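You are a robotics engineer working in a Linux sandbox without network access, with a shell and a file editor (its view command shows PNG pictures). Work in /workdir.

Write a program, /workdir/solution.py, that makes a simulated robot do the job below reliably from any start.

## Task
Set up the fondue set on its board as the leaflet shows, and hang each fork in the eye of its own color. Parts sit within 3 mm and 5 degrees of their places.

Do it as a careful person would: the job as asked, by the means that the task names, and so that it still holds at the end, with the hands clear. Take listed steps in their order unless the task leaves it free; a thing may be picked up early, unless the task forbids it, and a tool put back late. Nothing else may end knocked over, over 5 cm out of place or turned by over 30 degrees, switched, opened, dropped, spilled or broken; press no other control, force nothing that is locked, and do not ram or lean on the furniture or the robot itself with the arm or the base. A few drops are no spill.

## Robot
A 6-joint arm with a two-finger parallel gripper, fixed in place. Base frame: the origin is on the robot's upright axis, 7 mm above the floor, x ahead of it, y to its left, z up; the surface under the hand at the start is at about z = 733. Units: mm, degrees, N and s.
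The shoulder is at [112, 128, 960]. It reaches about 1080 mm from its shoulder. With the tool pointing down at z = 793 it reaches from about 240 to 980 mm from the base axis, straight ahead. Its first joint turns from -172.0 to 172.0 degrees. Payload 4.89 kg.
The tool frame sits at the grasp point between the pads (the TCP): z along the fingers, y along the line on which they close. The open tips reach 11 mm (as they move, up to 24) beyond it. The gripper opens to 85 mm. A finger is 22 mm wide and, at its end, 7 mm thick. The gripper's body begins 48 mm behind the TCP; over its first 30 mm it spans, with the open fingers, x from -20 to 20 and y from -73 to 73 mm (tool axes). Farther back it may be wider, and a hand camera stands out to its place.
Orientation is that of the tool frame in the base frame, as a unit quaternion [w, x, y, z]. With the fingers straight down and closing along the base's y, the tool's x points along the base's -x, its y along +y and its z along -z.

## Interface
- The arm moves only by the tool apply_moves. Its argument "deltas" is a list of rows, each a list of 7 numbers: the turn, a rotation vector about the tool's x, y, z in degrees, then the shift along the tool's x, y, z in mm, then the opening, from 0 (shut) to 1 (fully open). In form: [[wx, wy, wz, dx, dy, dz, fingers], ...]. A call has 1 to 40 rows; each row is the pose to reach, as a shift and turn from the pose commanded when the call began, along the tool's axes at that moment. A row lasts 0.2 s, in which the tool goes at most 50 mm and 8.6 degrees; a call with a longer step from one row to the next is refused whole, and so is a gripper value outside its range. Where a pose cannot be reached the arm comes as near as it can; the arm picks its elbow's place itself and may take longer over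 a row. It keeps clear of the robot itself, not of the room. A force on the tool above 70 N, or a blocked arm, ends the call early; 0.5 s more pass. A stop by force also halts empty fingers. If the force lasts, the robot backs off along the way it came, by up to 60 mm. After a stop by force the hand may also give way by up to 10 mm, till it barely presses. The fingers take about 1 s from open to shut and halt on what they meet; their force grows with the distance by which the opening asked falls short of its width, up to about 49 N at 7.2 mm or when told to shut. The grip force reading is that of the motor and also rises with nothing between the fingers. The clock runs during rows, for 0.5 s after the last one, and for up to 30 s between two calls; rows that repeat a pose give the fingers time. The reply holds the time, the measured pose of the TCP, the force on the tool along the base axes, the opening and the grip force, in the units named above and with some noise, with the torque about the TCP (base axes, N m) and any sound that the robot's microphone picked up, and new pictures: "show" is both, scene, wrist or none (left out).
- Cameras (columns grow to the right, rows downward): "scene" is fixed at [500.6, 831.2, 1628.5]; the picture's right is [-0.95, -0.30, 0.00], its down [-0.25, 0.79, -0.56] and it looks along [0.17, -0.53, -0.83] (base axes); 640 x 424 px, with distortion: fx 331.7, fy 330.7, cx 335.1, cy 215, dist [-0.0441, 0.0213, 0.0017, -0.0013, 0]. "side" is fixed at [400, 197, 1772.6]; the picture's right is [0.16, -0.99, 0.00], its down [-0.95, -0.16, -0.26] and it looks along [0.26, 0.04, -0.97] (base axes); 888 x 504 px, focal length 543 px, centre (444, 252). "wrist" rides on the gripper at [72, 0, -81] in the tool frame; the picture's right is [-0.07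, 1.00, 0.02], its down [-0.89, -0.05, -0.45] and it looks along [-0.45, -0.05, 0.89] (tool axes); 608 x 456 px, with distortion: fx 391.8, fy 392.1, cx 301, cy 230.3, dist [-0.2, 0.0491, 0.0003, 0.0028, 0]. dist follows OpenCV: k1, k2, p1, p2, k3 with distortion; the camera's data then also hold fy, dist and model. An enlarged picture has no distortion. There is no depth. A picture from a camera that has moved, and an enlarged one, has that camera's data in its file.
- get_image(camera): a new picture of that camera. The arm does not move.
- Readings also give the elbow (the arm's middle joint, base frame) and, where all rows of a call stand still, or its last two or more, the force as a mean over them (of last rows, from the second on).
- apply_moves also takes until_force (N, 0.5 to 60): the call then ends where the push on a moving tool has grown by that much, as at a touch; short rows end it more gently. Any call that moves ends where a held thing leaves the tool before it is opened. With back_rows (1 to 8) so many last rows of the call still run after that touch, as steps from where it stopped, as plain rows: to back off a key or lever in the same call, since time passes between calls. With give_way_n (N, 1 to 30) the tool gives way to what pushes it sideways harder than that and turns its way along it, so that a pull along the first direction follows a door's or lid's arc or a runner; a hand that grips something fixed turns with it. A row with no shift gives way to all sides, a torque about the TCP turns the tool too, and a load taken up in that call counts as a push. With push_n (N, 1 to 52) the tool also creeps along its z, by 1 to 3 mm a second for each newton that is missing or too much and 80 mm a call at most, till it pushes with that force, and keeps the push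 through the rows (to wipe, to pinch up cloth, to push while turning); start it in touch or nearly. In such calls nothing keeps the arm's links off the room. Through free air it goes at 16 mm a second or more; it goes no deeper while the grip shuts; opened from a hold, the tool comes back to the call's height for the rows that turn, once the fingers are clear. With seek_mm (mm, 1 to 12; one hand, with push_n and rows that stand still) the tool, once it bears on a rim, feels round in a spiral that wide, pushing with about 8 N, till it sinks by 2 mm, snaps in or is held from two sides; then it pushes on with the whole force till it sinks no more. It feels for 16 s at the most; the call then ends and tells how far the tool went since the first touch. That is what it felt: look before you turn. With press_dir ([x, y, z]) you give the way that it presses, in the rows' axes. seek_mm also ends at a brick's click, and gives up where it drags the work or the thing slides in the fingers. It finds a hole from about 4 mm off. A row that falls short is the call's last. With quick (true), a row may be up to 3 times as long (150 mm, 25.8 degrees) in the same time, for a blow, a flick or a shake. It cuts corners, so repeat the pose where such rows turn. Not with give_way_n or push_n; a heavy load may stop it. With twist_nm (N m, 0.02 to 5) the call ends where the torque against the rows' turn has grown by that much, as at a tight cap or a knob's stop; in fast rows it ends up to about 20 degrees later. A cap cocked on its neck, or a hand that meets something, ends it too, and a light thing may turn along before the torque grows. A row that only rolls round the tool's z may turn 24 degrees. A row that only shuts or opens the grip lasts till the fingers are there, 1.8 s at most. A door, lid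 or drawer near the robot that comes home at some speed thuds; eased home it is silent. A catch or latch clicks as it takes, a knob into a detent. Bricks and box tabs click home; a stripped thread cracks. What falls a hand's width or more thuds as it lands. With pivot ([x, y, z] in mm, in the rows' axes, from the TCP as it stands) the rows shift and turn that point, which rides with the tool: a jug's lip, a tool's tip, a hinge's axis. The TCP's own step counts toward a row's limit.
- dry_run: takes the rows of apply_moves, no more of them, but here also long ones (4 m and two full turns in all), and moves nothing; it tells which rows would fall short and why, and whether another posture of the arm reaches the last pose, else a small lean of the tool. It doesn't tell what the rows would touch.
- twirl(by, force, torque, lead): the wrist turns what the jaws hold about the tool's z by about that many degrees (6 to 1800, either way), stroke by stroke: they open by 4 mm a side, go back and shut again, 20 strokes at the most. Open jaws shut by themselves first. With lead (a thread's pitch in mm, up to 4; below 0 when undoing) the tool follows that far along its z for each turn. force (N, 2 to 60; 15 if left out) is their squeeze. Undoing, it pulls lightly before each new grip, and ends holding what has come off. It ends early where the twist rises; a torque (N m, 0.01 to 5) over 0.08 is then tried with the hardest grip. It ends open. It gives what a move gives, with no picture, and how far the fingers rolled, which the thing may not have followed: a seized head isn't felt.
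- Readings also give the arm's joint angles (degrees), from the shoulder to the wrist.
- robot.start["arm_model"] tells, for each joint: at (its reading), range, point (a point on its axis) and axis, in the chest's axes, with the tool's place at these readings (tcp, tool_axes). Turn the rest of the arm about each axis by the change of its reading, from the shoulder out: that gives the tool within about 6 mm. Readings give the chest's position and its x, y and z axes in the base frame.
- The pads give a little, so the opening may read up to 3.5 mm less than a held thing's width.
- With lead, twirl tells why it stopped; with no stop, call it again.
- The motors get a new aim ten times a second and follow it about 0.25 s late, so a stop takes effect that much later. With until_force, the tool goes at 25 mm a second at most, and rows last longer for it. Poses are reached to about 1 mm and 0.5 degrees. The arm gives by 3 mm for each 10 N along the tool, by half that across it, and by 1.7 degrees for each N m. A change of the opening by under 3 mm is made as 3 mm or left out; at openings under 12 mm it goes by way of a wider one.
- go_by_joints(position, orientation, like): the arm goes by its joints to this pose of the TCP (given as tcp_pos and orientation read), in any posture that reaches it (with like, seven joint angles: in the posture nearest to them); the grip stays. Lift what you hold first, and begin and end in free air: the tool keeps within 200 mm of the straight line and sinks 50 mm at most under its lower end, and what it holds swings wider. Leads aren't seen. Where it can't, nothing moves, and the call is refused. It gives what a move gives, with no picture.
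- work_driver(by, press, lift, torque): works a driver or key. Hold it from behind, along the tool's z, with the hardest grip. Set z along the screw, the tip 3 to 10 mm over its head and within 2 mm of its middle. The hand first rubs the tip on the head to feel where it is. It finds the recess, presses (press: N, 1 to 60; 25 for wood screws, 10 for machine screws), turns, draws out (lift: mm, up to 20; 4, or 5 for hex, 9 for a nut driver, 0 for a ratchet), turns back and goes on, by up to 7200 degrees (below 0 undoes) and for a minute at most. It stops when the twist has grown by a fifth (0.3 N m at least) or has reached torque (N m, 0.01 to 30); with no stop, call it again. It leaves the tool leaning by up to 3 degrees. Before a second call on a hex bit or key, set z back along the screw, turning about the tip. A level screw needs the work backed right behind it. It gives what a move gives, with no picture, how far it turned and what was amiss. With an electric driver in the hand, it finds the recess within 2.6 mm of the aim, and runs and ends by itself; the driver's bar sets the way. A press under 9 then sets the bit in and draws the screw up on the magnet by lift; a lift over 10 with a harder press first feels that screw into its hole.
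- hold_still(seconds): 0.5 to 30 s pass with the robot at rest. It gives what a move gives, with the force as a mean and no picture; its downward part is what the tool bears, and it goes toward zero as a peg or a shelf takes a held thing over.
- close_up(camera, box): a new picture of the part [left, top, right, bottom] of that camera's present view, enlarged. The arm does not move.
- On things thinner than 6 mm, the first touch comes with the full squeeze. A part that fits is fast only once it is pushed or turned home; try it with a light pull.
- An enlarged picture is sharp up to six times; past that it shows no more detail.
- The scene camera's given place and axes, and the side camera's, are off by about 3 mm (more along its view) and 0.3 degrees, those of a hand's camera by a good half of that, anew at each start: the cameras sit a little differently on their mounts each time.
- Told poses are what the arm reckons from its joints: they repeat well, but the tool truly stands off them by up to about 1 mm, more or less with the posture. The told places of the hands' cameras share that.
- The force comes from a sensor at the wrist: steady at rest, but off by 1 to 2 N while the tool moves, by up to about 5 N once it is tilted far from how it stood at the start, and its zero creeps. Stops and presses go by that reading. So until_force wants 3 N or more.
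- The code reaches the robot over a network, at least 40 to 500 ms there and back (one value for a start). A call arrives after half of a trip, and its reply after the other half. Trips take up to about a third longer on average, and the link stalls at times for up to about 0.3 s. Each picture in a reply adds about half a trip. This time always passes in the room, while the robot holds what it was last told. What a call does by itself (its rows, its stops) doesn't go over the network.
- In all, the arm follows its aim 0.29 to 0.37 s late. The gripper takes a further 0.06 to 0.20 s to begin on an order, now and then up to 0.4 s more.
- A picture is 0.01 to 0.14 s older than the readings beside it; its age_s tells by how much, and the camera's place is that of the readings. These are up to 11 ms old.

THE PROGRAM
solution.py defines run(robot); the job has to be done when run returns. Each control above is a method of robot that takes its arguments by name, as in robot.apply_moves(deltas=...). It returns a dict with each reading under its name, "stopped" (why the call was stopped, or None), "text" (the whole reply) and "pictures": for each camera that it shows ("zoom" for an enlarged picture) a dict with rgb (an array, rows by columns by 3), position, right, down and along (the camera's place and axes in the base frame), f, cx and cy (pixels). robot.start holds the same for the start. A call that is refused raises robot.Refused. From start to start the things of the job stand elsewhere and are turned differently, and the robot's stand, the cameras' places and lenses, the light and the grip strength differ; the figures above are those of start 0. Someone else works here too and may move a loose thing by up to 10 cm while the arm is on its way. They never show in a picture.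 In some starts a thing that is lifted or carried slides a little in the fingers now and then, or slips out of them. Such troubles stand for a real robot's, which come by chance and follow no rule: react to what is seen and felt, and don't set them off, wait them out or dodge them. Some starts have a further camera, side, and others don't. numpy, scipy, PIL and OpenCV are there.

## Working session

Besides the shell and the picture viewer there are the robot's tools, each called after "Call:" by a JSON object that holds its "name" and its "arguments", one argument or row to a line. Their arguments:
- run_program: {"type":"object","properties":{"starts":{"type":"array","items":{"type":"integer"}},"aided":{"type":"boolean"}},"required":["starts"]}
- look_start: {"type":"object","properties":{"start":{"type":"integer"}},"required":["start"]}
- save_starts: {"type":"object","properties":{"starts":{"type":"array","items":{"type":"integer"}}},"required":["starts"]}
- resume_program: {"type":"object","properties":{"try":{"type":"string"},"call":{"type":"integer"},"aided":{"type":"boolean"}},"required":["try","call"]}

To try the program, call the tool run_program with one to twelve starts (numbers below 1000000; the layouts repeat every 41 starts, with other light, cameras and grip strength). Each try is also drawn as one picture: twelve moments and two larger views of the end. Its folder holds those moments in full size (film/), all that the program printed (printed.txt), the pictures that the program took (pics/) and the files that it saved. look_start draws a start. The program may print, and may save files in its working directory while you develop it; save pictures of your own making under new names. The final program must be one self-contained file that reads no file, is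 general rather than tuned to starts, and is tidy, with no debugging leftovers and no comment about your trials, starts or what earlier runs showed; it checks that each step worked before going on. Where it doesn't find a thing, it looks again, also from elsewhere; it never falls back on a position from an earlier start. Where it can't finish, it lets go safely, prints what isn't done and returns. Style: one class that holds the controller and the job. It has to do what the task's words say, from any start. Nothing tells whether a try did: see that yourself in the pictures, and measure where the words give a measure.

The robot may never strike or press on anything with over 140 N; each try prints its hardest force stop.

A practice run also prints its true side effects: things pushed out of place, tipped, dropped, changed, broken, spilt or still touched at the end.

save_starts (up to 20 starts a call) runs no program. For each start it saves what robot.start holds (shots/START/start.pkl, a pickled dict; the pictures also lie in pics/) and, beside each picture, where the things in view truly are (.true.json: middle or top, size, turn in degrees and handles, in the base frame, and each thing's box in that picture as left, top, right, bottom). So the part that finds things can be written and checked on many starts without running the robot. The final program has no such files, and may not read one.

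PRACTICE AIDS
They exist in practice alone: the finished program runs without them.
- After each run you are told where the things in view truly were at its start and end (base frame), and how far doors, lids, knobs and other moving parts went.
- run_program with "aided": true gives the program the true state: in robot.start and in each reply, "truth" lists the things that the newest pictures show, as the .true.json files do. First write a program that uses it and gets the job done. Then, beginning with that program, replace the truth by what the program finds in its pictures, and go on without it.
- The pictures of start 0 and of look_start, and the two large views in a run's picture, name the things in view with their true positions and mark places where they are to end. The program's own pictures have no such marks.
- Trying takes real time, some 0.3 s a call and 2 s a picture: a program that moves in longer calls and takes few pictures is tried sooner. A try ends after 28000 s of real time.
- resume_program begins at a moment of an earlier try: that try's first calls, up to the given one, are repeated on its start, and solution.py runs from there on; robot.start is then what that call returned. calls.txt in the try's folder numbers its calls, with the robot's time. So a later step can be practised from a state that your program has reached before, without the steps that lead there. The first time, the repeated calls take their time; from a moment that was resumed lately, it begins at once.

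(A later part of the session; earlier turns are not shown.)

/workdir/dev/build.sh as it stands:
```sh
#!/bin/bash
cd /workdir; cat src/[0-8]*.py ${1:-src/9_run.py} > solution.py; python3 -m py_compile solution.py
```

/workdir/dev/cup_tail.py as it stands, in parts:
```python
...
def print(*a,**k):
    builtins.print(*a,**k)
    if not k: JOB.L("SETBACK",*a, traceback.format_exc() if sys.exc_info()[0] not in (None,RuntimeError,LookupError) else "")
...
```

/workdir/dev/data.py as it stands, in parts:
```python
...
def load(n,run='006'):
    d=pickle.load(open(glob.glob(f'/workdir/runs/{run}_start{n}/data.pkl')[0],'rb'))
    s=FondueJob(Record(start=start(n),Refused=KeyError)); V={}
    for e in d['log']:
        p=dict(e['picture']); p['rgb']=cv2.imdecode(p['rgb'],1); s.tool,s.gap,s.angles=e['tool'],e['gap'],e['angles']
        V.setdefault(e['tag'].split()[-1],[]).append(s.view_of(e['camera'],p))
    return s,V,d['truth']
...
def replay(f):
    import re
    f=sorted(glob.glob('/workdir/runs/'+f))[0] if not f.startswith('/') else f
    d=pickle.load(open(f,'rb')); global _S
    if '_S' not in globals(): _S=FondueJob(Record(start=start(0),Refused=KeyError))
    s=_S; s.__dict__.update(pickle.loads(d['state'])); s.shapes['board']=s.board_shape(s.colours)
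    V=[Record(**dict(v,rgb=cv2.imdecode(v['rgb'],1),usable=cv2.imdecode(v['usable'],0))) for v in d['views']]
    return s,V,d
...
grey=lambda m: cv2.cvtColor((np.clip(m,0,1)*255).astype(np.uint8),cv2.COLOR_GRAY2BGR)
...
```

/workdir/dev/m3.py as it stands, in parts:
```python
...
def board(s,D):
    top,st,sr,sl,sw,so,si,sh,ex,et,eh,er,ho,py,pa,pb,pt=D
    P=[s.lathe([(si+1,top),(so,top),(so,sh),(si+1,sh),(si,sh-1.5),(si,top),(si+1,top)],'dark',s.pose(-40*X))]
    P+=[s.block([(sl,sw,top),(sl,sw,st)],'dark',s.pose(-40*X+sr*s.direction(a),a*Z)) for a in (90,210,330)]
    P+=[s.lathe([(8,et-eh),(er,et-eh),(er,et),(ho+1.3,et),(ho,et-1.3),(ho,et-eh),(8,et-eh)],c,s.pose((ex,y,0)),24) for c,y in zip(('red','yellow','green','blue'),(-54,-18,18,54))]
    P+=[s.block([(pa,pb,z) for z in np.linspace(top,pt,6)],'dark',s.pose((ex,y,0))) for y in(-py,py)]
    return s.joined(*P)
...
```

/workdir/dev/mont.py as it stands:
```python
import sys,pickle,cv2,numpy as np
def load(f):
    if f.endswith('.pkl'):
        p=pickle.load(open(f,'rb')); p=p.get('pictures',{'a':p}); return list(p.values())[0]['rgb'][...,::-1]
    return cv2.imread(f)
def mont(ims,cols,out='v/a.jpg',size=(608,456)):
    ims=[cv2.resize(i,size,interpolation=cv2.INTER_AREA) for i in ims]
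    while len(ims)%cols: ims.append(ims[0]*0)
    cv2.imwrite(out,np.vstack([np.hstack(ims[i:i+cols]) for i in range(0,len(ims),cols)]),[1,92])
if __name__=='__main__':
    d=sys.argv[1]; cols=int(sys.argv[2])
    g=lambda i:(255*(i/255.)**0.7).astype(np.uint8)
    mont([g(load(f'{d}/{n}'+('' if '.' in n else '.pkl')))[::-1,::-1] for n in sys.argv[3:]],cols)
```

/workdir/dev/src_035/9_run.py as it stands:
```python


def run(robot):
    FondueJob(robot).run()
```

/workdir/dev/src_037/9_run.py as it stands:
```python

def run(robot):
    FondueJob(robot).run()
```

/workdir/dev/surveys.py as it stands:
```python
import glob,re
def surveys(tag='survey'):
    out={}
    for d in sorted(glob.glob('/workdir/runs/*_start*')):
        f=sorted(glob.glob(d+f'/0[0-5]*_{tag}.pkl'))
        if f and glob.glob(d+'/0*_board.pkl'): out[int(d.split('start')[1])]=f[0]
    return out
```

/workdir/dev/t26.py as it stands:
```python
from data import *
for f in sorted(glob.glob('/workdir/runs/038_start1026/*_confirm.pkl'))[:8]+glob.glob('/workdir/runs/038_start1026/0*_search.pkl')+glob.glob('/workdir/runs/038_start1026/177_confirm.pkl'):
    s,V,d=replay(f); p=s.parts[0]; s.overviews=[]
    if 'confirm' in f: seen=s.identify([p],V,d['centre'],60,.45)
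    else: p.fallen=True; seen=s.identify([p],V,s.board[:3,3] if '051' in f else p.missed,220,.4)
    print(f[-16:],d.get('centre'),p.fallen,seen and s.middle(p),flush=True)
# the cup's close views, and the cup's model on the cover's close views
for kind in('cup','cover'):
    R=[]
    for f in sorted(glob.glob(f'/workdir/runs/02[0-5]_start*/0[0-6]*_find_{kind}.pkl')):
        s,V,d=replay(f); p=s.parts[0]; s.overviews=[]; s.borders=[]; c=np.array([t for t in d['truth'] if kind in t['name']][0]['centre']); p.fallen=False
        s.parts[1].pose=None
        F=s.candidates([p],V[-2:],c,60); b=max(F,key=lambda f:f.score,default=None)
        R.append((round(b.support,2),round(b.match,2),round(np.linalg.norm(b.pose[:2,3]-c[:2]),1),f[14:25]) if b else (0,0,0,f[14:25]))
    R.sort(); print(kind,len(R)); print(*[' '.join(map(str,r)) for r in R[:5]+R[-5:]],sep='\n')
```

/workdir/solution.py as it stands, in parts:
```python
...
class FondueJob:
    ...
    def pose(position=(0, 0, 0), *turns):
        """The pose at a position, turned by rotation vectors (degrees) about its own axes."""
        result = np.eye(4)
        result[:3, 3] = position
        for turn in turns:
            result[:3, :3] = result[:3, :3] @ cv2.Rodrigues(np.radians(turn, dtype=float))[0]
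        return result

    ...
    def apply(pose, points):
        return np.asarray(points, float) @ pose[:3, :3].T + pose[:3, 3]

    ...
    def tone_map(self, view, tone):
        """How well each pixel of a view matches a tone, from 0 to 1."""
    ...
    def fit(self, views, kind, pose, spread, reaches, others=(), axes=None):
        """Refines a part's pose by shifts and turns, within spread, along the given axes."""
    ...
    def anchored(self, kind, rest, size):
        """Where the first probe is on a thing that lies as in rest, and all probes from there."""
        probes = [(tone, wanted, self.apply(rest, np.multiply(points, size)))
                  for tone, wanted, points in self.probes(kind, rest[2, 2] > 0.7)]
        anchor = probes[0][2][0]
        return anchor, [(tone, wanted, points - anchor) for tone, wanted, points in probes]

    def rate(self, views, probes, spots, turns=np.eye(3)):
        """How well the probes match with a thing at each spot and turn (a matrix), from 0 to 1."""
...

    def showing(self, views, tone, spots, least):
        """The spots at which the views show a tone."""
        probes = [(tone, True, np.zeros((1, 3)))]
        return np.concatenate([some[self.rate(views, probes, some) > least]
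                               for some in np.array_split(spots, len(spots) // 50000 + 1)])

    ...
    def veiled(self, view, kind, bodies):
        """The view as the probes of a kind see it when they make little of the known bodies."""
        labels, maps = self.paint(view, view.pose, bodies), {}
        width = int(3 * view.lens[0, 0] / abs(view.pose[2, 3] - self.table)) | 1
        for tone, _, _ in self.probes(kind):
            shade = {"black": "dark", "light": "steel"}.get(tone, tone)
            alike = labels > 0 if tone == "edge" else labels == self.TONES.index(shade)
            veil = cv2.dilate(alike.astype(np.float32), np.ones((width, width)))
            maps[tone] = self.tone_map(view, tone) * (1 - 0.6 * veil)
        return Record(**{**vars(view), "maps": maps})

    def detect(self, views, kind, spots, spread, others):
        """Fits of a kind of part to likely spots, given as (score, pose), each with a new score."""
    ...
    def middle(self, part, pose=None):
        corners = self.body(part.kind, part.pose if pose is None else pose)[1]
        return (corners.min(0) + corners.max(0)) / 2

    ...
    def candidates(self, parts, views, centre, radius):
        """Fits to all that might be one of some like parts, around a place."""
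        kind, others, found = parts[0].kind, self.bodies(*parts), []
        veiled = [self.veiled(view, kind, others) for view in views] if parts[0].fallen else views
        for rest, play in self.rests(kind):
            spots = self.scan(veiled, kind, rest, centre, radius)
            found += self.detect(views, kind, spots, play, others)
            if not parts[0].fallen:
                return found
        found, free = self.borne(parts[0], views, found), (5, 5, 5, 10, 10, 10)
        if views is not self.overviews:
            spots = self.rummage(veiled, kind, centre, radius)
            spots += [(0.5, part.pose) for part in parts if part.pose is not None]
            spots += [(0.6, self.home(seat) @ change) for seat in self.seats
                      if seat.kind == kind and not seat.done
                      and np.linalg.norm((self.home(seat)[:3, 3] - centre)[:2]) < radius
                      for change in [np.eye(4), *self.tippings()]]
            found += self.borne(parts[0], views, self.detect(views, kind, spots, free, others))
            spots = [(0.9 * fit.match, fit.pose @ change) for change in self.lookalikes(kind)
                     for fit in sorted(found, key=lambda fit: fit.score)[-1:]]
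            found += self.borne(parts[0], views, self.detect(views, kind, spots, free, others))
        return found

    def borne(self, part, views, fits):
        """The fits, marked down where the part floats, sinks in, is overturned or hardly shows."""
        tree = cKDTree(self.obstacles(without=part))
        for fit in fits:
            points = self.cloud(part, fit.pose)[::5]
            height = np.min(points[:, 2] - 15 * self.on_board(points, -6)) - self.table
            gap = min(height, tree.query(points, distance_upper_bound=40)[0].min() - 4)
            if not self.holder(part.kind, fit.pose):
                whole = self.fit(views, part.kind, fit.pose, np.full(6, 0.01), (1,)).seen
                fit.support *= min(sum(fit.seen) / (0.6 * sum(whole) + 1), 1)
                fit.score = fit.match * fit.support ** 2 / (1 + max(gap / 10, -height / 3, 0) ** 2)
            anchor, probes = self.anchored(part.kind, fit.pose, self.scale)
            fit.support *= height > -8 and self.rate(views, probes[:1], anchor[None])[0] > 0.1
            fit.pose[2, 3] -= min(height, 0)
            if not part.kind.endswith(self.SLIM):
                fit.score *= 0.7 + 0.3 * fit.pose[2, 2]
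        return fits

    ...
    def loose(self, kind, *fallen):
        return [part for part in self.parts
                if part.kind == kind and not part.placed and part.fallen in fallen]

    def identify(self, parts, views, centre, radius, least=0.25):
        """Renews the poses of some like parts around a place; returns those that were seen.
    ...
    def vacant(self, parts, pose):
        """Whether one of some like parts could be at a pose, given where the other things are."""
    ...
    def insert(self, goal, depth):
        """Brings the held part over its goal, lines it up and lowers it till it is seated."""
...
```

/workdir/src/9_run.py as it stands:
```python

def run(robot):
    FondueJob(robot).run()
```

```bash
cd /workdir && export OMP_NUM_THREADS=1 OPENBLAS_NUM_THREADS=1 && python3 - <<'EOF'
import sys; sys.path.insert(0,'dev'); from ed import *
sub('5','''{"black": "dark", "light": "steel"}''','''{"black": "dark", "grey": "dark", "light": "steel"}''')
EOF
dev/build.sh dev/off_tail.py; timeout 570 python3 dev/t26.py; cp dev/sol_037.py solution.py
```

```text
/033_confirm.pkl [838.57 825.13 752.89] False []
/045_confirm.pkl [839.81 824.78 763.51] True []
/057_confirm.pkl [837.98 313.82 770.42] True []
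/063_confirm.pkl [863.05 355.02 878.69] True [837.12 314.32 772.42]
/069_confirm.pkl [837.17 314.2  772.43] True []
/075_confirm.pkl [850.05 367.77 848.93] True [837.69 315.35 770.66]
/081_confirm.pkl [836.84 315.02 772.25] True []
/087_confirm.pkl [831.6  370.35 869.49] True [836.56 317.19 773.98]
6/051_search.pkl None True [707.81 200.47 752.89]
6/039_search.pkl None True []
/177_confirm.pkl [818.11 719.78 752.89] True []
cup 55
0.35 0.78 6.8 025_start28
0.38 0.78 7.2 025_start28
0.46 0.7 7.3 025_start31
0.46 0.72 6.9 025_start31
0.75 0.95 0.1 022_start11
0.93 0.91 0.6 023_start30
0.93 0.96 0.4 022_start20
0.93 0.97 0.4 025_start8/
0.94 0.97 0.7 022_start20
0.95 0.73 0.5 020_start23
cover 32
0.23 0.69 4.4 025_start32
0.23 0.7 2.8 024_start36
0.23 0.73 3.9 025_start7/
0.24 0.53 6.9 020_start26
0.24 0.68 3.9 024_start5/
0.33 0.69 3.0 023_start33
0.33 0.71 4.5 023_start25
0.33 0.72 4.9 024_start34
0.34 0.7 3.9 023_start30
0.38 0.7 2.9 024_start37
```

```bash
cd /workdir && cp -r src dev/src_039 && dev/build.sh && cp solution.py dev/sol_039.py && dev/build.sh dev/log_tail.py
```

```text
(no output)
```

Call:
{"name": "run_program", "arguments": {
  "starts": [1026,1034,1035,1036,1037,1038,1039,1040,1041,1042],
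  "aided": true
}}

```text
start 1026: the program ran to its end; ended at 1209 s after 438 calls; force stops 0; side effects: none; picture: runs/039_start1026/film.png
truly, at the start (base frame, mm): fondue board middle [840.0, 278.0, 792.0], turned -88.0 degrees; burner cup middle [708.0, 201.0, 752.0], turned 37.0 degrees; burner cover middle [705.0, 327.0, 747.0], turned 20.0 degrees; stand leg middle [872.0, -195.0, 780.0], turned 88.0 degrees; stand leg middle [909.0, -196.0, 780.0], turned 86.0 degrees; stand leg middle [947.0, -197.0, 780.0], turned 88.0 degrees; stand ring middle [895.0, -27.0, 746.0], turned 77.0 degrees; fondue pot middle [757.0, 576.0, 768.0], turned 93.0 degrees; pot lid middle [921.0, 501.0, 757.0], turned 24.0 degrees; green fondue fork middle [724.0, 0.0, 760.0], turned -100.0 degrees; red fondue fork middle [675.0, -122.0, 760.0], turned -100.0 degrees; blue fondue fork middle [696.0, -77.0, 760.0], turned -110.0 degrees; yellow fondue fork middle [710.0, -38.0, 760.0], turned -110.0 degrees; fork rest middle [685.0, -51.0, 748.0], turned -110.0 degrees
truly, at the end (base frame, mm): fondue board middle [840.0, 278.0, 792.0], turned -88.0 degrees; burner cup middle [839.0, 315.0, 766.0], turned 37.0 degrees; burner cover middle [839.0, 315.0, 781.0], turned 21.0 degrees; stand leg middle [887.0, 317.0, 790.0], turned -178.0 degrees; stand leg middle [813.0, 356.0, 790.0], turned 122.0 degrees; stand leg middle [816.0, 273.0, 790.0], turned 62.0 degrees; stand ring middle [838.0, 315.0, 827.0], turned 107.0 degrees; fondue pot middle [827.0, 342.0, 858.0], turned -67.0 degrees; pot lid middle [838.0, 316.0, 897.0], turned 24.0 degrees; green fondue fork middle [859.0, 188.0, 830.0], turned 92.0 degrees; red fondue fork middle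 [794.0, 185.0, 830.0], turned 92.0 degrees; blue fondue fork middle [893.0, 190.0, 830.0], turned 92.0 degrees; yellow fondue fork middle [827.0, 187.0, 830.0], turned 92.0 degrees
The fondue set is set up.

start 1034: the program ran to its end; ended at 839 s after 388 calls; force stops 0; side effects: none; picture: runs/039_start1034/film.png
truly, at the start (base frame, mm): fondue board middle [740.0, 125.0, 801.0], turned 4.0 degrees; burner cup middle [557.0, -13.0, 761.0], turned -22.0 degrees; burner cover middle [560.0, 102.0, 756.0], turned 104.0 degrees; stand leg middle [810.0, -265.0, 789.0], turned 110.0 degrees; stand leg middle [849.0, -260.0, 789.0], turned 112.0 degrees; stand leg middle [883.0, -246.0, 789.0], turned 112.0 degrees; stand ring middle [752.0, -32.0, 755.0], turned 83.0 degrees; fondue pot middle [633.0, 450.0, 777.0], turned 97.0 degrees; pot lid middle [854.0, 419.0, 766.0], turned 99.0 degrees; green fondue fork middle [602.0, -248.0, 767.0], turned -87.0 degrees; red fondue fork middle [595.0, -167.0, 767.0], turned -81.0 degrees; blue fondue fork middle [600.0, -202.0, 767.0], turned -87.0 degrees; yellow fondue fork middle [596.0, -98.0, 767.0], turned -88.0 degrees; fork rest middle [579.0, -180.0, 757.0], turned -87.0 degrees; leg rack middle [849.0, -260.0, 758.0], turned 22.0 degrees
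truly, at the end (base frame, mm): fondue board middle [740.0, 125.0, 801.0], turned 4.0 degrees; burner cup middle [703.0, 121.0, 775.0], turned -51.0 degrees; burner cover middle [703.0, 121.0, 790.0], turned 104.0 degrees; stand leg middle [699.0, 170.0, 799.0], turned 94.0 degrees; stand leg middle [663.0, 95.0, 799.0], turned 34.0 degrees; stand leg middle [746.0, 101.0, 799.0], turned 154.0 degrees; stand ring middle [703.0, 122.0, 836.0], turned 98.0 degrees; fondue pot middle [676.0, 110.0, 867.0], turned 24.0 degrees; pot lid middle [703.0, 122.0, 906.0], turned 99.0 degrees; green fondue fork middle [829.0, 148.0, 839.0], turned 4.0 degrees; red fondue fork middle [833.0, 82.0, 839.0], turned -176.0 degrees; blue fondue fork middle [826.0, 181.0, 839.0], turned 4.0 degrees; yellow fondue fork middle [831.0, 114.0, 839.0], turned 5.0 degrees; fork rest middle [579.0, -180.0, 757.0], turned -87.0 degrees
The fondue set is set up.

start 1035: the program ran to its end; ended at 1123 s after 462 calls; force stops 0; side effects: none; picture: runs/039_start1035/film.png
truly, at the start (base frame, mm): fondue board middle [876.0, 253.0, 792.0], turned -106.0 degrees; burner cup middle [733.0, 145.0, 750.0], turned 86.0 degrees; burner cover middle [707.0, 218.0, 745.0], turned -79.0 degrees; stand leg middle [858.0, -152.0, 779.0], turned 96.0 degrees; stand leg middle [897.0, -162.0, 779.0], turned 96.0 degrees; stand leg middle [935.0, -158.0, 779.0], turned 96.0 degrees; stand ring middle [907.0, 7.0, 745.0], turned -82.0 degrees; fondue pot middle [723.0, 514.0, 767.0], turned -136.0 degrees; pot lid middle [897.0, 466.0, 755.0], turned 112.0 degrees; green fondue fork middle [729.0, 2.0, 756.0], turned -78.0 degrees; red fondue fork middle [739.0, -42.0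, 756.0], turned -90.0 degrees; blue fondue fork middle [748.0, -86.0, 756.0], turned -69.0 degrees; yellow fondue fork middle [764.0, -145.0, 756.0], turned -79.0 degrees; fork rest middle [725.0, -68.0, 746.0], turned -78.0 degrees
truly, at the end (base frame, mm): fondue board middle [909.0, 222.0, 792.0], turned -106.0 degrees; burner cup middle [920.0, 259.0, 765.0], turned -10.0 degrees; burner cover middle [920.0, 259.0, 780.0], turned -79.0 degrees; stand leg middle [966.0, 245.0, 790.0], turned 164.0 degrees; stand leg middle [907.0, 306.0, 790.0], turned 104.0 degrees; stand leg middle [884.0, 224.0, 790.0], turned 44.0 degrees; stand ring middle [919.0, 258.0, 827.0], turned -82.0 degrees; fondue pot middle [917.0, 288.0, 858.0], turned -86.0 degrees; pot lid middle [920.0, 258.0, 898.0], turned 112.0 degrees; green fondue fork middle [899.0, 129.0, 830.0], turned 74.0 degrees; red fondue fork middle [835.0, 147.0, 830.0], turned 74.0 degrees; blue fondue fork middle [932.0, 119.0, 830.0], turned 75.0 degrees; yellow fondue fork middle [868.0, 138.0, 830.0], turned 74.0 degrees
cup: the board is no longer where it was
cup: it has slipped out of the fingers
cup: it has slipped out of the fingers
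The fondue set is set up.

start 1036: the program ran to its end; ended at 932 s after 391 calls; force stops 0; side effects: none; picture: runs/039_start1036/film.png
truly, at the start (base frame, mm): fondue board middle [761.0, 169.0, 791.0], turned -89.0 degrees; burner cup middle [594.0, 308.0, 749.0], turned -147.0 degrees; burner cover middle [582.0, 38.0, 744.0], turned -9.0 degrees; stand leg middle [763.0, -288.0, 778.0], turned 98.0 degrees; stand leg middle [800.0, -283.0, 778.0], turned 98.0 degrees; stand leg middle [838.0, -278.0, 778.0], turned 98.0 degrees; stand ring middle [888.0, -71.0, 743.0], turned -64.0 degrees; fondue pot middle [602.0, 478.0, 765.0], turned 108.0 degrees; pot lid middle [805.0, 418.0, 754.0], turned -85.0 degrees; green fondue fork middle [661.0, -178.0, 756.0], turned -87.0 degrees; red fondue fork middle [657.0, -95.0, 756.0], turned -87.0 degrees; blue fondue fork middle [659.0, -137.0, 756.0], turned -87.0 degrees; yellow fondue fork middle [658.0, -47.0, 756.0], turned -87.0 degrees; fork rest middle [639.0, -117.0, 745.0], turned -87.0 degrees; leg rack middle [800.0, -283.0, 746.0], turned 8.0 degrees
truly, at the end (base frame, mm): fondue board middle [761.0, 168.0, 791.0], turned -89.0 degrees; burner cup middle [760.0, 206.0, 764.0], turned -162.0 degrees; burner cover middle [760.0, 206.0, 779.0], turned 21.0 degrees; stand leg middle [809.0, 207.0, 789.0], turned 1.0 degrees; stand leg middle [735.0, 249.0, 789.0], turned 121.0 degrees; stand leg middle [736.0, 163.0, 789.0], turned 61.0 degrees; stand ring middle [760.0, 206.0, 827.0], turned -49.0 degrees; fondue pot middle [750.0, 234.0, 857.0], turned -68.0 degrees; pot lid middle [760.0, 206.0, 898.0], turned -85.0 degrees; green fondue fork middle [779.0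, 76.0, 829.0], turned 91.0 degrees; red fondue fork middle [712.0, 75.0, 829.0], turned 91.0 degrees; blue fondue fork middle [813.0, 77.0, 829.0], turned 91.0 degrees; yellow fondue fork middle [745.0, 75.0, 829.0], turned 91.0 degrees
The fondue set is set up.

start 1037: the program ran to its end; ended at 1007 s after 466 calls; force stops 0; side effects: none; picture: runs/039_start1037/film.png
truly, at the start (base frame, mm): fondue board middle [886.0, 222.0, 790.0], turned -17.0 degrees; burner cup middle [783.0, 371.0, 748.0], turned -84.0 degrees; burner cover middle [710.0, 226.0, 743.0], turned -63.0 degrees; stand leg middle [855.0, -155.0, 777.0], turned 100.0 degrees; stand leg middle [893.0, -148.0, 777.0], turned 100.0 degrees; stand leg middle [930.0, -141.0, 777.0], turned 100.0 degrees; stand ring middle [941.0, 32.0, 742.0], turned -90.0 degrees; fondue pot middle [741.0, 521.0, 765.0], turned -6.0 degrees; pot lid middle [966.0, 458.0, 753.0], turned -104.0 degrees; green fondue fork middle [743.0, -96.0, 754.0], turned -86.0 degrees; red fondue fork middle [738.0, -21.0, 754.0], turned -85.0 degrees; blue fondue fork middle [741.0, -51.0, 754.0], turned -86.0 degrees; yellow fondue fork middle [735.0, 39.0, 754.0], turned -83.0 degrees
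truly, at the end (base frame, mm): fondue board middle [886.0, 223.0, 790.0], turned -16.0 degrees; burner cup middle [850.0, 234.0, 763.0], turned -84.0 degrees; burner cover middle [849.0, 234.0, 778.0], turned -48.0 degrees; stand leg middle [863.0, 281.0, 788.0], turned 74.0 degrees; stand leg middle [801.0, 223.0, 788.0], turned -166.0 degrees; stand leg middle [884.0, 198.0, 788.0], turned 134.0 degrees; stand ring middle [850.0, 233.0, 826.0], turned -75.0 degrees; fondue pot middle [819.0, 232.0, 857.0], turned 5.0 degrees; pot lid middle [849.0, 234.0, 898.0], turned -134.0 degrees; green fondue fork middle [980.0, 213.0, 829.0], turned 163.0 degrees; red fondue fork middle [960.0, 147.0, 829.0], turned 163.0 degrees; blue fondue fork middle [990.0, 245.0, 829.0], turned 163.0 degrees; yellow fondue fork middle [970.0, 180.0, 829.0], turned -16.0 degrees
yellow fork: it has slipped out of the fingers
The fondue set is set up.

start 1038: the program ran to its end; ended at 944 s after 424 calls; force stops 0; side effects: none; picture: runs/039_start1038/film.png
truly, at the start (base frame, mm): fondue board middle [831.0, 347.0, 787.0], turned 162.0 degrees; burner cup middle [637.0, 214.0, 744.0], turned -141.0 degrees; burner cover middle [627.0, 340.0, 739.0], turned 176.0 degrees; stand leg middle [925.0, 52.0, 775.0], turned 58.0 degrees; stand leg middle [957.0, 30.0, 775.0], turned 56.0 degrees; stand leg middle [989.0, 9.0, 775.0], turned 56.0 degrees; stand ring middle [881.0, 145.0, 739.0], turned 142.0 degrees; fondue pot middle [900.0, 522.0, 761.0], turned 0.0 degrees; pot lid middle [695.0, 576.0, 750.0], turned 171.0 degrees; green fondue fork middle [703.0, 125.0, 752.0], turned -85.0 degrees; red fondue fork middle [707.0, 78.0, 752.0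], turned -75.0 degrees; blue fondue fork middle [711.0, 32.0, 752.0], turned -85.0 degrees; yellow fondue fork middle [714.0, -15.0, 752.0], turned -85.0 degrees
truly, at the end (base frame, mm): fondue board middle [831.0, 347.0, 787.0], turned 162.0 degrees; burner cup middle [868.0, 335.0, 760.0], turned -65.0 degrees; burner cover middle [868.0, 335.0, 775.0], turned 176.0 degrees; stand leg middle [917.0, 346.0, 785.0], turned 12.0 degrees; stand leg middle [834.0, 372.0, 785.0], turned 132.0 degrees; stand leg middle [852.0, 286.0, 785.0], turned 72.0 degrees; stand ring middle [868.0, 335.0, 824.0], turned 157.0 degrees; fondue pot middle [900.0, 335.0, 856.0], turned -179.0 degrees; pot lid middle [868.0, 335.0, 897.0], turned 155.0 degrees; green fondue fork middle [734.0, 360.0, 827.0], turned 162.0 degrees; red fondue fork middle [757.0, 427.0, 827.0], turned 162.0 degrees; blue fondue fork middle [724.0, 327.0, 827.0], turned 162.0 degrees; yellow fondue fork middle [746.0, 394.0, 827.0], turned 162.0 degrees
The fondue set is set up.

start 1039: the program ran to its end; ended at 1022 s after 431 calls; force stops 0; side effects: none; picture: runs/039_start1039/film.png
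truly, at the start (base frame, mm): fondue board middle [791.0, 178.0, 807.0], turned -70.0 degrees; burner cup middle [596.0, 180.0, 763.0], turned 131.0 degrees; burner cover middle [631.0, 376.0, 758.0], turned -72.0 degrees; stand leg middle [890.0, -169.0, 794.0], turned 81.0 degrees; stand leg middle [929.0, -175.0, 794.0], turned 81.0 degrees; stand leg middle [968.0, -181.0, 794.0], turned 81.0 degrees; stand ring middle [883.0, -44.0, 757.0], turned -97.0 degrees; fondue pot middle [714.0, 515.0, 781.0], turned -103.0 degrees; pot lid middle [894.0, 431.0, 769.0], turned -114.0 degrees; green fondue fork middle [677.0, 10.0, 769.0], turned -102.0 degrees; red fondue fork middle [668.0, -30.0, 769.0], turned -102.0 degrees; blue fondue fork middle [659.0, -71.0, 769.0], turned -102.0 degrees; yellow fondue fork middle [650.0, -111.0, 769.0], turned -102.0 degrees; fork rest middle [646.0, -47.0, 758.0], turned -102.0 degrees
truly, at the end (base frame, mm): fondue board middle [791.0, 178.0, 807.0], turned -70.0 degrees; burner cup middle [778.0, 216.0, 779.0], turned 146.0 degrees; burner cover middle [778.0, 216.0, 795.0], turned -72.0 degrees; stand leg middle [826.0, 234.0, 805.0], turned 20.0 degrees; stand leg middle [738.0, 248.0, 805.0], turned 140.0 degrees; stand leg middle [769.0, 165.0, 805.0], turned 80.0 degrees; stand ring middle [778.0, 215.0, 845.0], turned -52.0 degrees; fondue pot middle [758.0, 240.0, 877.0], turned -50.0 degrees; pot lid middle [778.0, 216.0, 919.0], turned -115.0 degrees; green fondue fork middle [842.0, 94.0, 848.0], turned 110.0 degrees; red fondue fork middle [775.0, 68.0, 848.0], turned 111.0 degrees; blue fondue fork middle [875.0, 106.0, 848.0], turned 110.0 degrees; yellow fondue fork middle [808.0, 80.0, 848.0],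 turned 110.0 degrees
ring: the fingers did not close on it
The fondue set is set up.

start 1040: the program ran to its end; ended at 910 s after 394 calls; force stops 0; side effects: none; picture: runs/039_start1040/film.png
truly, at the start (base frame, mm): fondue board middle [803.0, 245.0, 803.0], turned -74.0 degrees; burner cup middle [671.0, 380.0, 760.0], turned 107.0 degrees; burner cover middle [634.0, 173.0, 755.0], turned -138.0 degrees; stand leg middle [858.0, -142.0, 790.0], turned 120.0 degrees; stand leg middle [891.0, -123.0, 790.0], turned 120.0 degrees; stand leg middle [925.0, -103.0, 790.0], turned 120.0 degrees; stand ring middle [886.0, 10.0, 755.0], turned -83.0 degrees; fondue pot middle [918.0, 559.0, 777.0], turned 67.0 degrees; pot lid middle [701.0, 544.0, 766.0], turned 0.0 degrees; green fondue fork middle [700.0, -46.0, 768.0], turned -114.0 degrees; red fondue fork middle [652.0, -123.0, 768.0], turned -128.0 degrees; blue fondue fork middle [681.0, -82.0, 768.0], turned -112.0 degrees; yellow fondue fork middle [713.0, -8.0, 768.0], turned -104.0 degrees; fork rest middle [674.0, -43.0, 757.0], turned -116.0 degrees
truly, at the end (base frame, mm): fondue board middle [803.0, 245.0, 803.0], turned -74.0 degrees; burner cup middle [792.0, 282.0, 776.0], turned 107.0 degrees; burner cover middle [793.0, 282.0, 791.0], turned -138.0 degrees; stand leg middle [841.0, 296.0, 801.0], turned 16.0 degrees; stand leg middle [756.0, 317.0, 801.0], turned 136.0 degrees; stand leg middle [780.0, 233.0, 801.0], turned 76.0 degrees; stand ring middle [793.0, 283.0, 840.0], turned -53.0 degrees; fondue pot middle [775.0, 307.0, 871.0], turned -53.0 degrees; pot lid middle [793.0, 282.0, 912.0], turned 0.0 degrees; green fondue fork middle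 [847.0, 159.0, 842.0], turned 106.0 degrees; red fondue fork middle [779.0, 140.0, 842.0], turned 106.0 degrees; blue fondue fork middle [880.0, 169.0, 842.0], turned 106.0 degrees; yellow fondue fork middle [813.0, 149.0, 842.0], turned 106.0 degrees
The fondue set is set up.

start 1041: the program ran to its end; ended at 878 s after 391 calls; force stops 0; side effects: none; picture: runs/039_start1041/film.png
truly, at the start (base frame, mm): fondue board middle [797.0, 252.0, 802.0], turned -96.0 degrees; burner cup middle [548.0, 315.0, 760.0], turned 40.0 degrees; burner cover middle [652.0, 171.0, 756.0], turned -12.0 degrees; stand leg middle [860.0, -89.0, 789.0], turned 96.0 degrees; stand leg middle [897.0, -85.0, 789.0], turned 96.0 degrees; stand leg middle [934.0, -82.0, 789.0], turned 98.0 degrees; stand ring middle [916.0, 37.0, 755.0], turned -93.0 degrees; fondue pot middle [843.0, 581.0, 777.0], turned 98.0 degrees; pot lid middle [662.0, 513.0, 766.0], turned -80.0 degrees; green fondue fork middle [733.0, -86.0, 767.0], turned -61.0 degrees; red fondue fork middle [719.0, 50.0, 768.0], turned -76.0 degrees; blue fondue fork middle [724.0, -31.0, 768.0], turned -84.0 degrees; yellow fondue fork middle [713.0, 11.0, 768.0], turned -74.0 degrees
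truly, at the end (base frame, mm): fondue board middle [797.0, 252.0, 802.0], turned -96.0 degrees; burner cup middle [800.0, 289.0, 775.0], turned 41.0 degrees; burner cover middle [801.0, 289.0, 790.0], turned -11.0 degrees; stand leg middle [849.0, 284.0, 800.0], turned 174.0 degrees; stand leg middle [780.0, 333.0, 800.0], turned 114.0 degrees; stand leg middle [772.0, 249.0, 800.0], turned 54.0 degrees; stand ring middle [800.0, 289.0, 837.0], turned -78.0 degrees; fondue pot middle [794.0, 318.0, 868.0], turned -77.0 degrees; pot lid middle [800.0, 289.0, 908.0], turned -81.0 degrees; green fondue fork middle [805.0, 158.0, 840.0], turned 84.0 degrees; red fondue fork middle [738.0, 165.0, 840.0], turned 85.0 degrees; blue fondue fork middle [838.0, 155.0, 840.0], turned 85.0 degrees; yellow fondue fork middle [771.0, 162.0, 840.0], turned 85.0 degrees
The fondue set is set up.

start 1042: the program ran to its end; ended at 1237 s after 463 calls; force stops 0; side effects: none; picture: runs/039_start1042/film.png
truly, at the start (base frame, mm): fondue board middle [913.0, 244.0, 807.0], turned 158.0 degrees; burner cup middle [779.0, 112.0, 764.0], turned 54.0 degrees; burner cover middle [732.0, 361.0, 759.0], turned 61.0 degrees; stand leg middle [832.0, -174.0, 794.0], turned 52.0 degrees; stand leg middle [864.0, -198.0, 794.0], turned 52.0 degrees; stand leg middle [895.0, -222.0, 794.0], turned 51.0 degrees; stand ring middle [939.0, -30.0, 758.0], turned 157.0 degrees; fondue pot middle [989.0, 461.0, 781.0], turned 178.0 degrees; pot lid middle [818.0, 486.0, 769.0], turned 164.0 degrees; green fondue fork middle [724.0, -105.0, 771.0], turned -102.0 degrees; red fondue fork middle [773.0, -36.0, 771.0], turned -114.0 degrees; blue fondue fork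 middle [756.0, -76.0, 771.0], turned -114.0 degrees; yellow fondue fork middle [772.0, -8.0, 771.0], turned -118.0 degrees; fork rest middle [748.0, -49.0, 760.0], turned -114.0 degrees
truly, at the end (base frame, mm): fondue board middle [913.0, 244.0, 807.0], turned 158.0 degrees; burner cup middle [949.0, 229.0, 779.0], turned 104.0 degrees; burner cover middle [949.0, 230.0, 795.0], turned 61.0 degrees; stand leg middle [930.0, 182.0, 805.0], turned 68.0 degrees; stand leg middle [1000.0, 236.0, 805.0], turned -172.0 degrees; stand leg middle [918.0, 270.0, 805.0], turned 128.0 degrees; stand ring middle [949.0, 230.0, 844.0], turned -113.0 degrees; fondue pot middle [981.0, 229.0, 876.0], turned 178.0 degrees; pot lid middle [949.0, 229.0, 918.0], turned 151.0 degrees; green fondue fork middle [817.0, 265.0, 847.0], turned -20.0 degrees; red fondue fork middle [844.0, 329.0, 847.0], turned 158.0 degrees; blue fondue fork middle [804.0, 232.0, 847.0], turned 158.0 degrees; yellow fondue fork middle [830.0, 298.0, 847.0], turned 158.0 degrees
cup: it has slipped out of the fingers
green fork: it has slipped out of the fingers
The fondue set is set up.
```

```bash
cd /workdir && export OMP_NUM_THREADS=1 OPENBLAS_NUM_THREADS=1 && dev/build.sh dev/off_tail.py; cat > dev/t27.py <<'EOF'
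from data import *
from surveys import surveys
import collections,os
C={'cup':(0,0,14),'cover':(0,0,8.7),'ring':(0,0,8),'pot':(32,0,31.5),'lid':(0,0,19.5),'leg':(0,0,40)}
S=sorted(surveys().items())[int(sys.argv[1])::2]
for n,f in S:
    out=f'/tmp/marg_{n}.pkl'
    if os.path.exists(out): continue
    R=[]; D=os.path.dirname(f); seen=set()
    for g in sorted(glob.glob(D+'/*_find_*.pkl')):
        kind=g.split('find_')[1][:-4].replace('_',' ')
        if kind in seen: continue
        seen.add(kind); s,V,d=replay(g)
        if len(V)!=2: R.append(('close',kind,-1,len(V),0,[],n)); continue
        s.overviews=[]; P=s.loose(kind,False); K=[p for p in P if p.pose is not None]
        if not K: continue
        p=min(K,key=lambda p:np.hypot(*p.pose[:2,3]))
        F=[x for x in s.candidates(P,V,s.middle(p),60) if np.linalg.norm((x.pose-p.pose)[:3,3])<25]; b=max(F,key=lambda f:f.score,default=None)
        if b is None: R.append(('close',kind,-2,0,0,[],n)); continue
        anchor,probes=s.anchored(kind,b.pose,s.scale)
        R.append(('close',kind,b.support,b.match,0,[s.rate(V,[q],anchor[None])[0] for q in probes],n))
    s,V,d=replay(f); s.borders=[]; s.overviews=V
    for p in s.parts: p.pose=None
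    for kind in s.SEARCH_ORDER:
        P=s.loose(kind,False); T=[np.array(t['centre']) for t in d['truth'] if t['name'].replace('fondue ','').endswith(kind)]
        F=s.candidates(P,V,s.board[:3,3],680)
        ok=lambda x:min(np.linalg.norm(s.apply(x.pose,np.array(C.get(kind,(0,0,-18)))*s.scale)-t) for t in T)
        good=[x for x in F if ok(x)<8]; bad=[x for x in F if ok(x)>20 and s.vacant(P,x.pose)]
        b=max(good,key=lambda f:f.score,default=None); o=max([x.score for x in bad],default=0)
        if b is None: R.append(('survey',kind,-2,0,9,[],n))
        else:
            anchor,probes=s.anchored(kind,b.pose,s.scale); R.append(('survey',kind,b.support,b.match,o/b.score,[s.rate(V,[q],anchor[None])[0] for q in probes],n))
        s.candidates=lambda *a:F; s.identify(P,V,s.board[:3,3],680); del s.candidates
    pickle.dump(R,open(out,'wb'))
EOF
cat > dev/t28.py <<'EOF'
import pickle,glob,numpy as np
np.set_printoptions(precision=2,suppress=True)
R=[r for f in glob.glob('/tmp/marg_*.pkl') for r in pickle.load(open(f,'rb'))]; print(len(glob.glob('/tmp/marg_*.pkl')))
for w in('survey','close'):
    for k in sorted({r[1] for r in R}):
        A=[r for r in R if r[:2]==(w,k)]; G=[r for r in A if r[2]>=0]
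        lo=lambda i,sg=1:' '.join('%.2f(%d)'%(r[i],r[6]) for r in sorted(G,key=lambda r:sg*r[i])[:2])
        print(w,k,'sup',lo(2),'match',lo(3),('rival '+lo(4,-1))*(w=='survey'),'probes',np.min([r[5] for r in G],0),'odd',[(r[6],r[2],r[3]) for r in A if r[2]<0])
EOF
(timeout 560 python3 dev/t27.py 0 & timeout 560 python3 dev/t27.py 1 & sleep 8; cp dev/sol_039.py solution.py; wait); python3 dev/t28.py
```

```text
48
survey blue fork sup 0.66(33) 0.73(1026) match 0.51(33) 0.80(14) rival 0.06(33) 0.05(1036) probes [0.67 1.   1.   0.   0.59] odd []
survey cover sup 0.92(26) 0.93(24) match 0.44(11) 0.49(5) rival 0.17(26) 0.13(18) probes [0.98 0.47 0.83] odd []
survey cup sup 0.56(1035) 0.58(11) match 0.66(10) 0.67(1035) rival 0.30(15) 0.23(20) probes [0.68 0.67 0.98] odd []
survey green fork sup 0.72(36) 0.74(11) match 0.77(15) 0.78(37) rival 0.07(1034) 0.07(34) probes [0.79 1.   1.   1.   0.56] odd []
survey leg sup 0.83(1038) 0.85(14) match 0.30(13) 0.37(24) rival 0.40(32) 0.36(3) probes [0.55 0.4  0.5  0.57 0.67] odd []
survey lid sup 0.65(25) 0.71(12) match 0.91(25) 0.93(29) rival 0.01(1) 0.00(7) probes [0.98 0.91 0.95] odd []
survey pot sup 0.52(12) 0.56(6) match 0.91(27) 0.92(22) rival 0.24(1040) 0.22(17) probes [0.88 0.78 0.9  0.98] odd []
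survey red fork sup 0.74(1035) 0.75(20) match 0.71(1026) 0.81(11) rival 0.09(3) 0.09(1035) probes [0.99 0.86 0.8  1.   0.57] odd [(33, -2, 0)]
survey ring sup 0.91(15) 0.92(8) match 0.75(9) 0.82(1026) rival 0.02(34) 0.02(8) probes [0.88 0.81 0.87] odd []
survey yellow fork sup 0.66(1035) 0.69(11) match 0.60(1038) 0.62(26) rival 0.11(1037) 0.11(35) probes [0.78 0.6  1.   0.71 0.58] odd []
close blue fork sup 0.67(37) 0.68(25) match 0.97(1026) 0.99(14)  probes [1.  1.  1.  1.  0.9] odd []
close cover sup 0.83(33) 0.87(28) match 0.99(10) 1.00(1039)  probes [0.97 1.   0.99] odd []
close cup sup 0.77(38) 0.79(1026) match 0.69(23) 0.72(10)  probes [0.97 0.66 1.  ] odd []
close green fork sup 0.64(28) 0.70(29) match 0.61(19) 0.74(1037)  probes [0.61 1.   1.   1.   0.93] odd []
close leg sup 0.48(23) 0.50(21) match 0.56(35) 0.59(6)  probes [0.69 0.7  0.62 0.45 0.66] odd []
close lid sup 0.72(1037) 0.72(12) match 0.66(17) 0.80(11)  probes [1.   0.92 0.62] odd []
close pot sup 0.52(15) 0.65(27) match 0.38(17) 0.72(11)  probes [0.87 0.56 0.95 0.63] odd []
close red fork sup 0.78(16) 0.78(37) match 0.63(17) 0.73(11)  probes [1.   0.79 0.99 0.5  0.96] odd []
close ring sup 0.74(9) 0.75(6) match 0.90(9) 0.92(20)  probes [0.98 0.98 0.89] odd [(28, -1, 4)]
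close yellow fork sup 0.71(2) 0.74(12) match 0.38(12) 0.60(1039)  probes [0.79 0.33 1.   0.99 0.89] odd []
```

```bash
cd /workdir && export OMP_NUM_THREADS=1 OPENBLAS_NUM_THREADS=1 && dev/build.sh dev/off_tail.py; cat > dev/t29.py <<'EOF'
from data import *
from surveys import surveys
import os
S=surveys(); rows=[]
for a in sys.argv[1:]:
    n,k,tone=a.split(':'); g=sorted(glob.glob(os.path.dirname(S[int(n)])+f'/*_find_{k}.pkl'))[0]; print(g)
    s,V,d=replay(g); im=cv2.imread(g[:-3]+'jpg')[:,:1216]
    rows.append(cv2.resize(np.hstack([im]+[cv2.resize(grey(s.tone_map(v,tone)),(608,456)) for v in V[:2]]),None,fx=.55,fy=.55,interpolation=cv2.INTER_AREA))
cv2.imwrite('v/a.jpg',np.vstack(rows))
EOF
python3 dev/t29.py 17:pot:red 15:pot:red 12:yellow_fork:yellow 23:leg:black 21:leg:black; cp dev/sol_039.py solution.py; python3 - <<'EOF'
import pickle,glob
R=[r for f in glob.glob('/tmp/marg_*.pkl') for r in pickle.load(open(f,'rb'))]
for k in('leg','pot'): print(k,sorted((round(float(r[2]),2),r[6]) for r in R if r[:2]==('close',k))[:14])
EOF
```

```text
/workdir/runs/029_start17/258_find_pot.pkl
/workdir/runs/020_start15/189_find_pot.pkl
/workdir/runs/023_start12/319_find_yellow_fork.pkl
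/workdir/runs/020_start23/119_find_leg.pkl
/workdir/runs/023_start21/089_find_leg.pkl
leg [(0.48, 23), (0.5, 21), (0.68, 8), (0.69, 1035), (0.73, 11), (0.73, 1026), (0.74, 4), (0.74, 35), (0.74, 1039), (0.75, 1), (0.75, 12), (0.75, 36), (0.76, 5), (0.77, 14)]
pot [(0.52, 15), (0.65, 27), (0.66, 12), (0.69, 39), (0.7, 6), (0.71, 1034), (0.72, 30), (0.72, 32), (0.72, 34), (0.72, 1036), (0.73, 21), (0.74, 16), (0.74, 17), (0.74, 22)]
```

View /workdir/v/a.jpg

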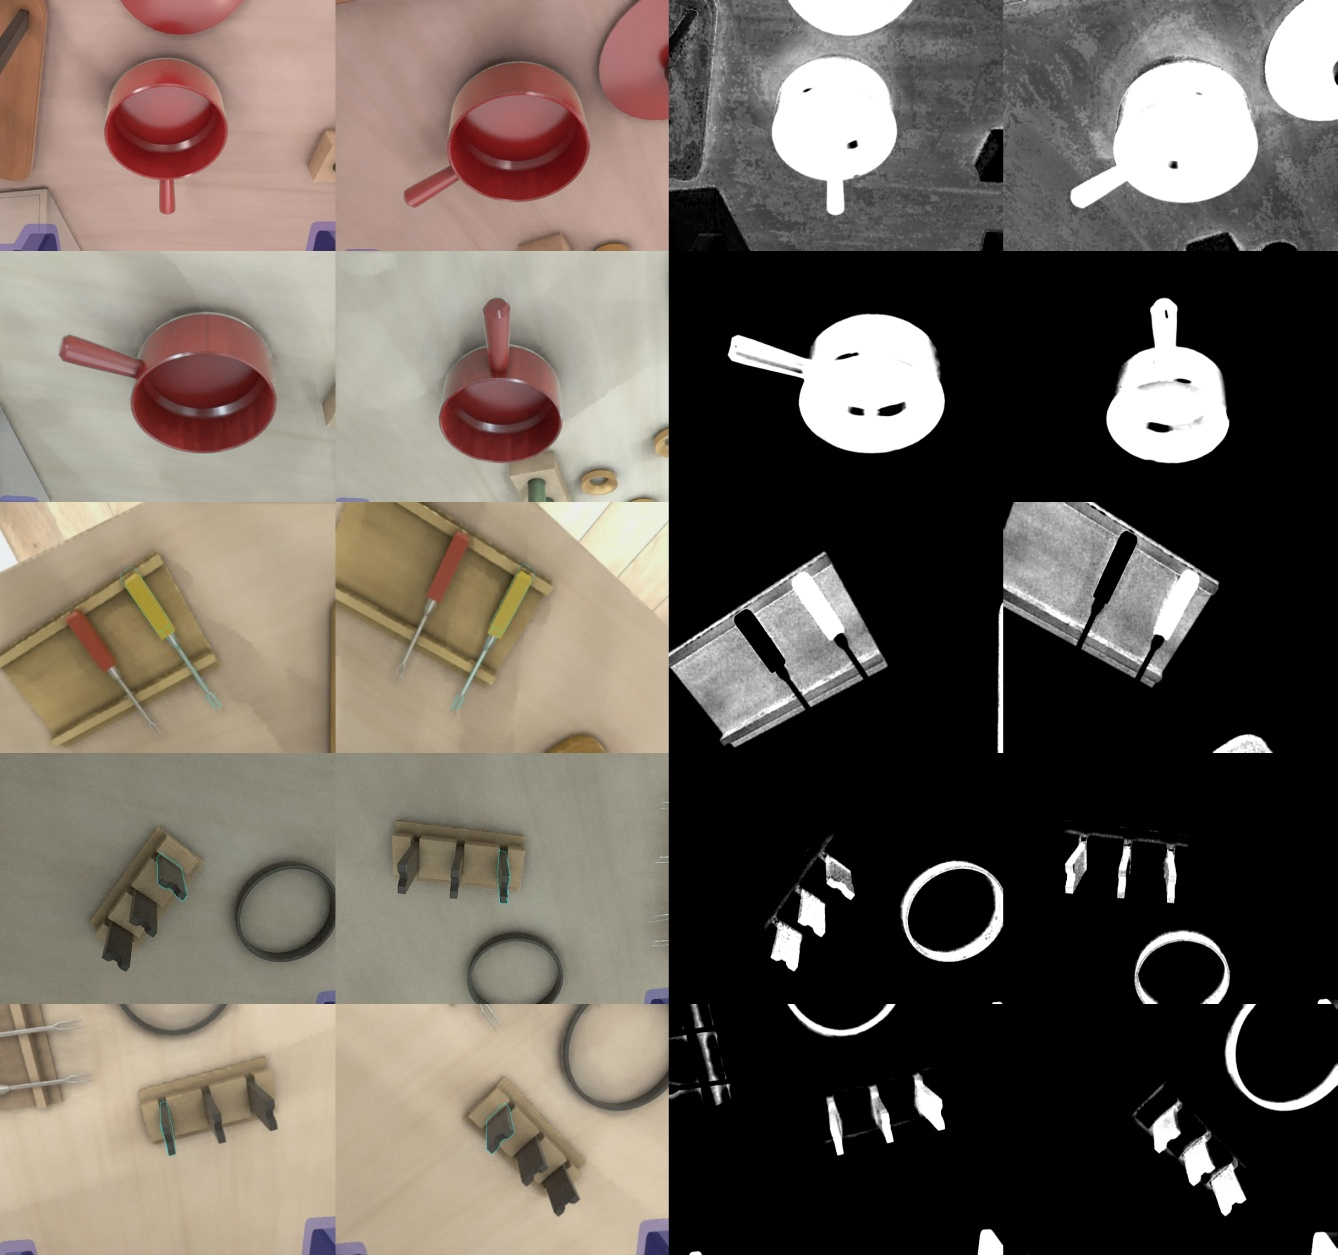

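```bash
cd /workdir && export OMP_NUM_THREADS=1 OPENBLAS_NUM_THREADS=1 && cat > dev/t30.py <<'EOF'
from data import *
from surveys import surveys
import os
S=surveys()
def boost(V,k):
    for v in V:
        h=cv2.cvtColor(v.rgb.astype(np.float32),cv2.COLOR_RGB2HSV); h[...,1]=np.minimum(h[...,1]*k,1); v.rgb=cv2.cvtColor(h,cv2.COLOR_HSV2RGB).round().astype(np.uint8); v.maps={}
for n,k in((17,'pot'),(17,'lid'),(17,'red_fork'),(11,'pot'),(12,'yellow_fork'),(1039,'yellow_fork'),(19,'green_fork'),(15,'pot')):
    g=sorted(glob.glob(os.path.dirname(S[n])+f'/*_find_{k}.pkl'))[0]; out=[]
    for b in(.8,.9,1,1.1,1.25,1.4):
        s,V,d=replay(g); boost(V,b); s.overviews=[]; P=s.loose(k.replace('_',' '),False); c=s.middle(P[0])
        seen=s.identify(P,V,c,60,.45); out.append('%.1f'%np.linalg.norm(s.middle(P[0])-c) if seen else 'MISS')
    print(n,k,*out)
EOF
dev/build.sh dev/off_tail.py; echo before; python3 dev/t30.py; python3 - <<'EOF'
import sys; sys.path.insert(0,'dev'); from ed import *
sub('7','''            found += self.detect(views, kind, spots, play, others)
            if not parts[0].fallen:
                return found
''','''            if not parts[0].fallen:
                spots += [(0.4 * self.tone_share(views, kind, part.pose), part.pose)
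                          for part in parts if part.pose is not None]
                return self.detect(views, kind, spots, play, others)
            found += self.detect(views, kind, spots, play, others)
''')
sub('7','''            anchor, probes = self.anchored(part.kind, fit.pose, self.scale)
            shows = self.rate(views, probes[:1], anchor[None])[0] > 0.1
''','''            shows = self.tone_share(views, part.kind, fit.pose) > 0.1
''')
sub('5','''    def showing(self, views, tone, spots, least):
''','''    def tone_share(self, views, kind, pose):
        """How well the views show a thing's own tone where it would be at a pose, from 0 to 1."""
        anchor, probes = self.anchored(kind, pose, self.scale)
        return self.rate(views, probes[:1], anchor[None])[0]

    def showing(self, views, tone, spots, least):
''')
EOF
dev/build.sh dev/off_tail.py; echo after; python3 dev/t30.py; cp dev/sol_039.py solution.py
```

```text
before
17 pot 1.3 1.0 1.0 MISS MISS MISS
17 lid 0.1 0.0 0.0 0.0 0.0 MISS
17 red_fork 1.8 1.8 1.6 5.2 MISS MISS
11 pot 0.8 0.8 0.8 0.8 0.8 MISS
12 yellow_fork 6.0 5.9 0.6 MISS MISS MISS
1039 yellow_fork 0.3 0.3 0.3 3.6 3.7 3.8
19 green_fork MISS MISS 0.3 0.3 0.4 0.4
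15 pot 1.6 1.5 1.6 1.6 1.7 1.7
after
17 pot 1.3 1.0 0.9 0.9 1.4 1.4
17 lid 0.1 0.0 0.0 0.0 0.0 0.0
17 red_fork 1.8 1.8 1.6 1.7 1.8 1.8
11 pot 0.8 0.8 0.8 0.8 0.7 0.7
12 yellow_fork 6.0 5.9 0.7 0.7 0.7 0.7
1039 yellow_fork 0.3 0.3 0.3 0.2 0.2 0.2
19 green_fork MISS MISS 0.3 0.3 0.4 0.4
15 pot 1.6 1.5 1.6 1.6 1.7 1.7
```

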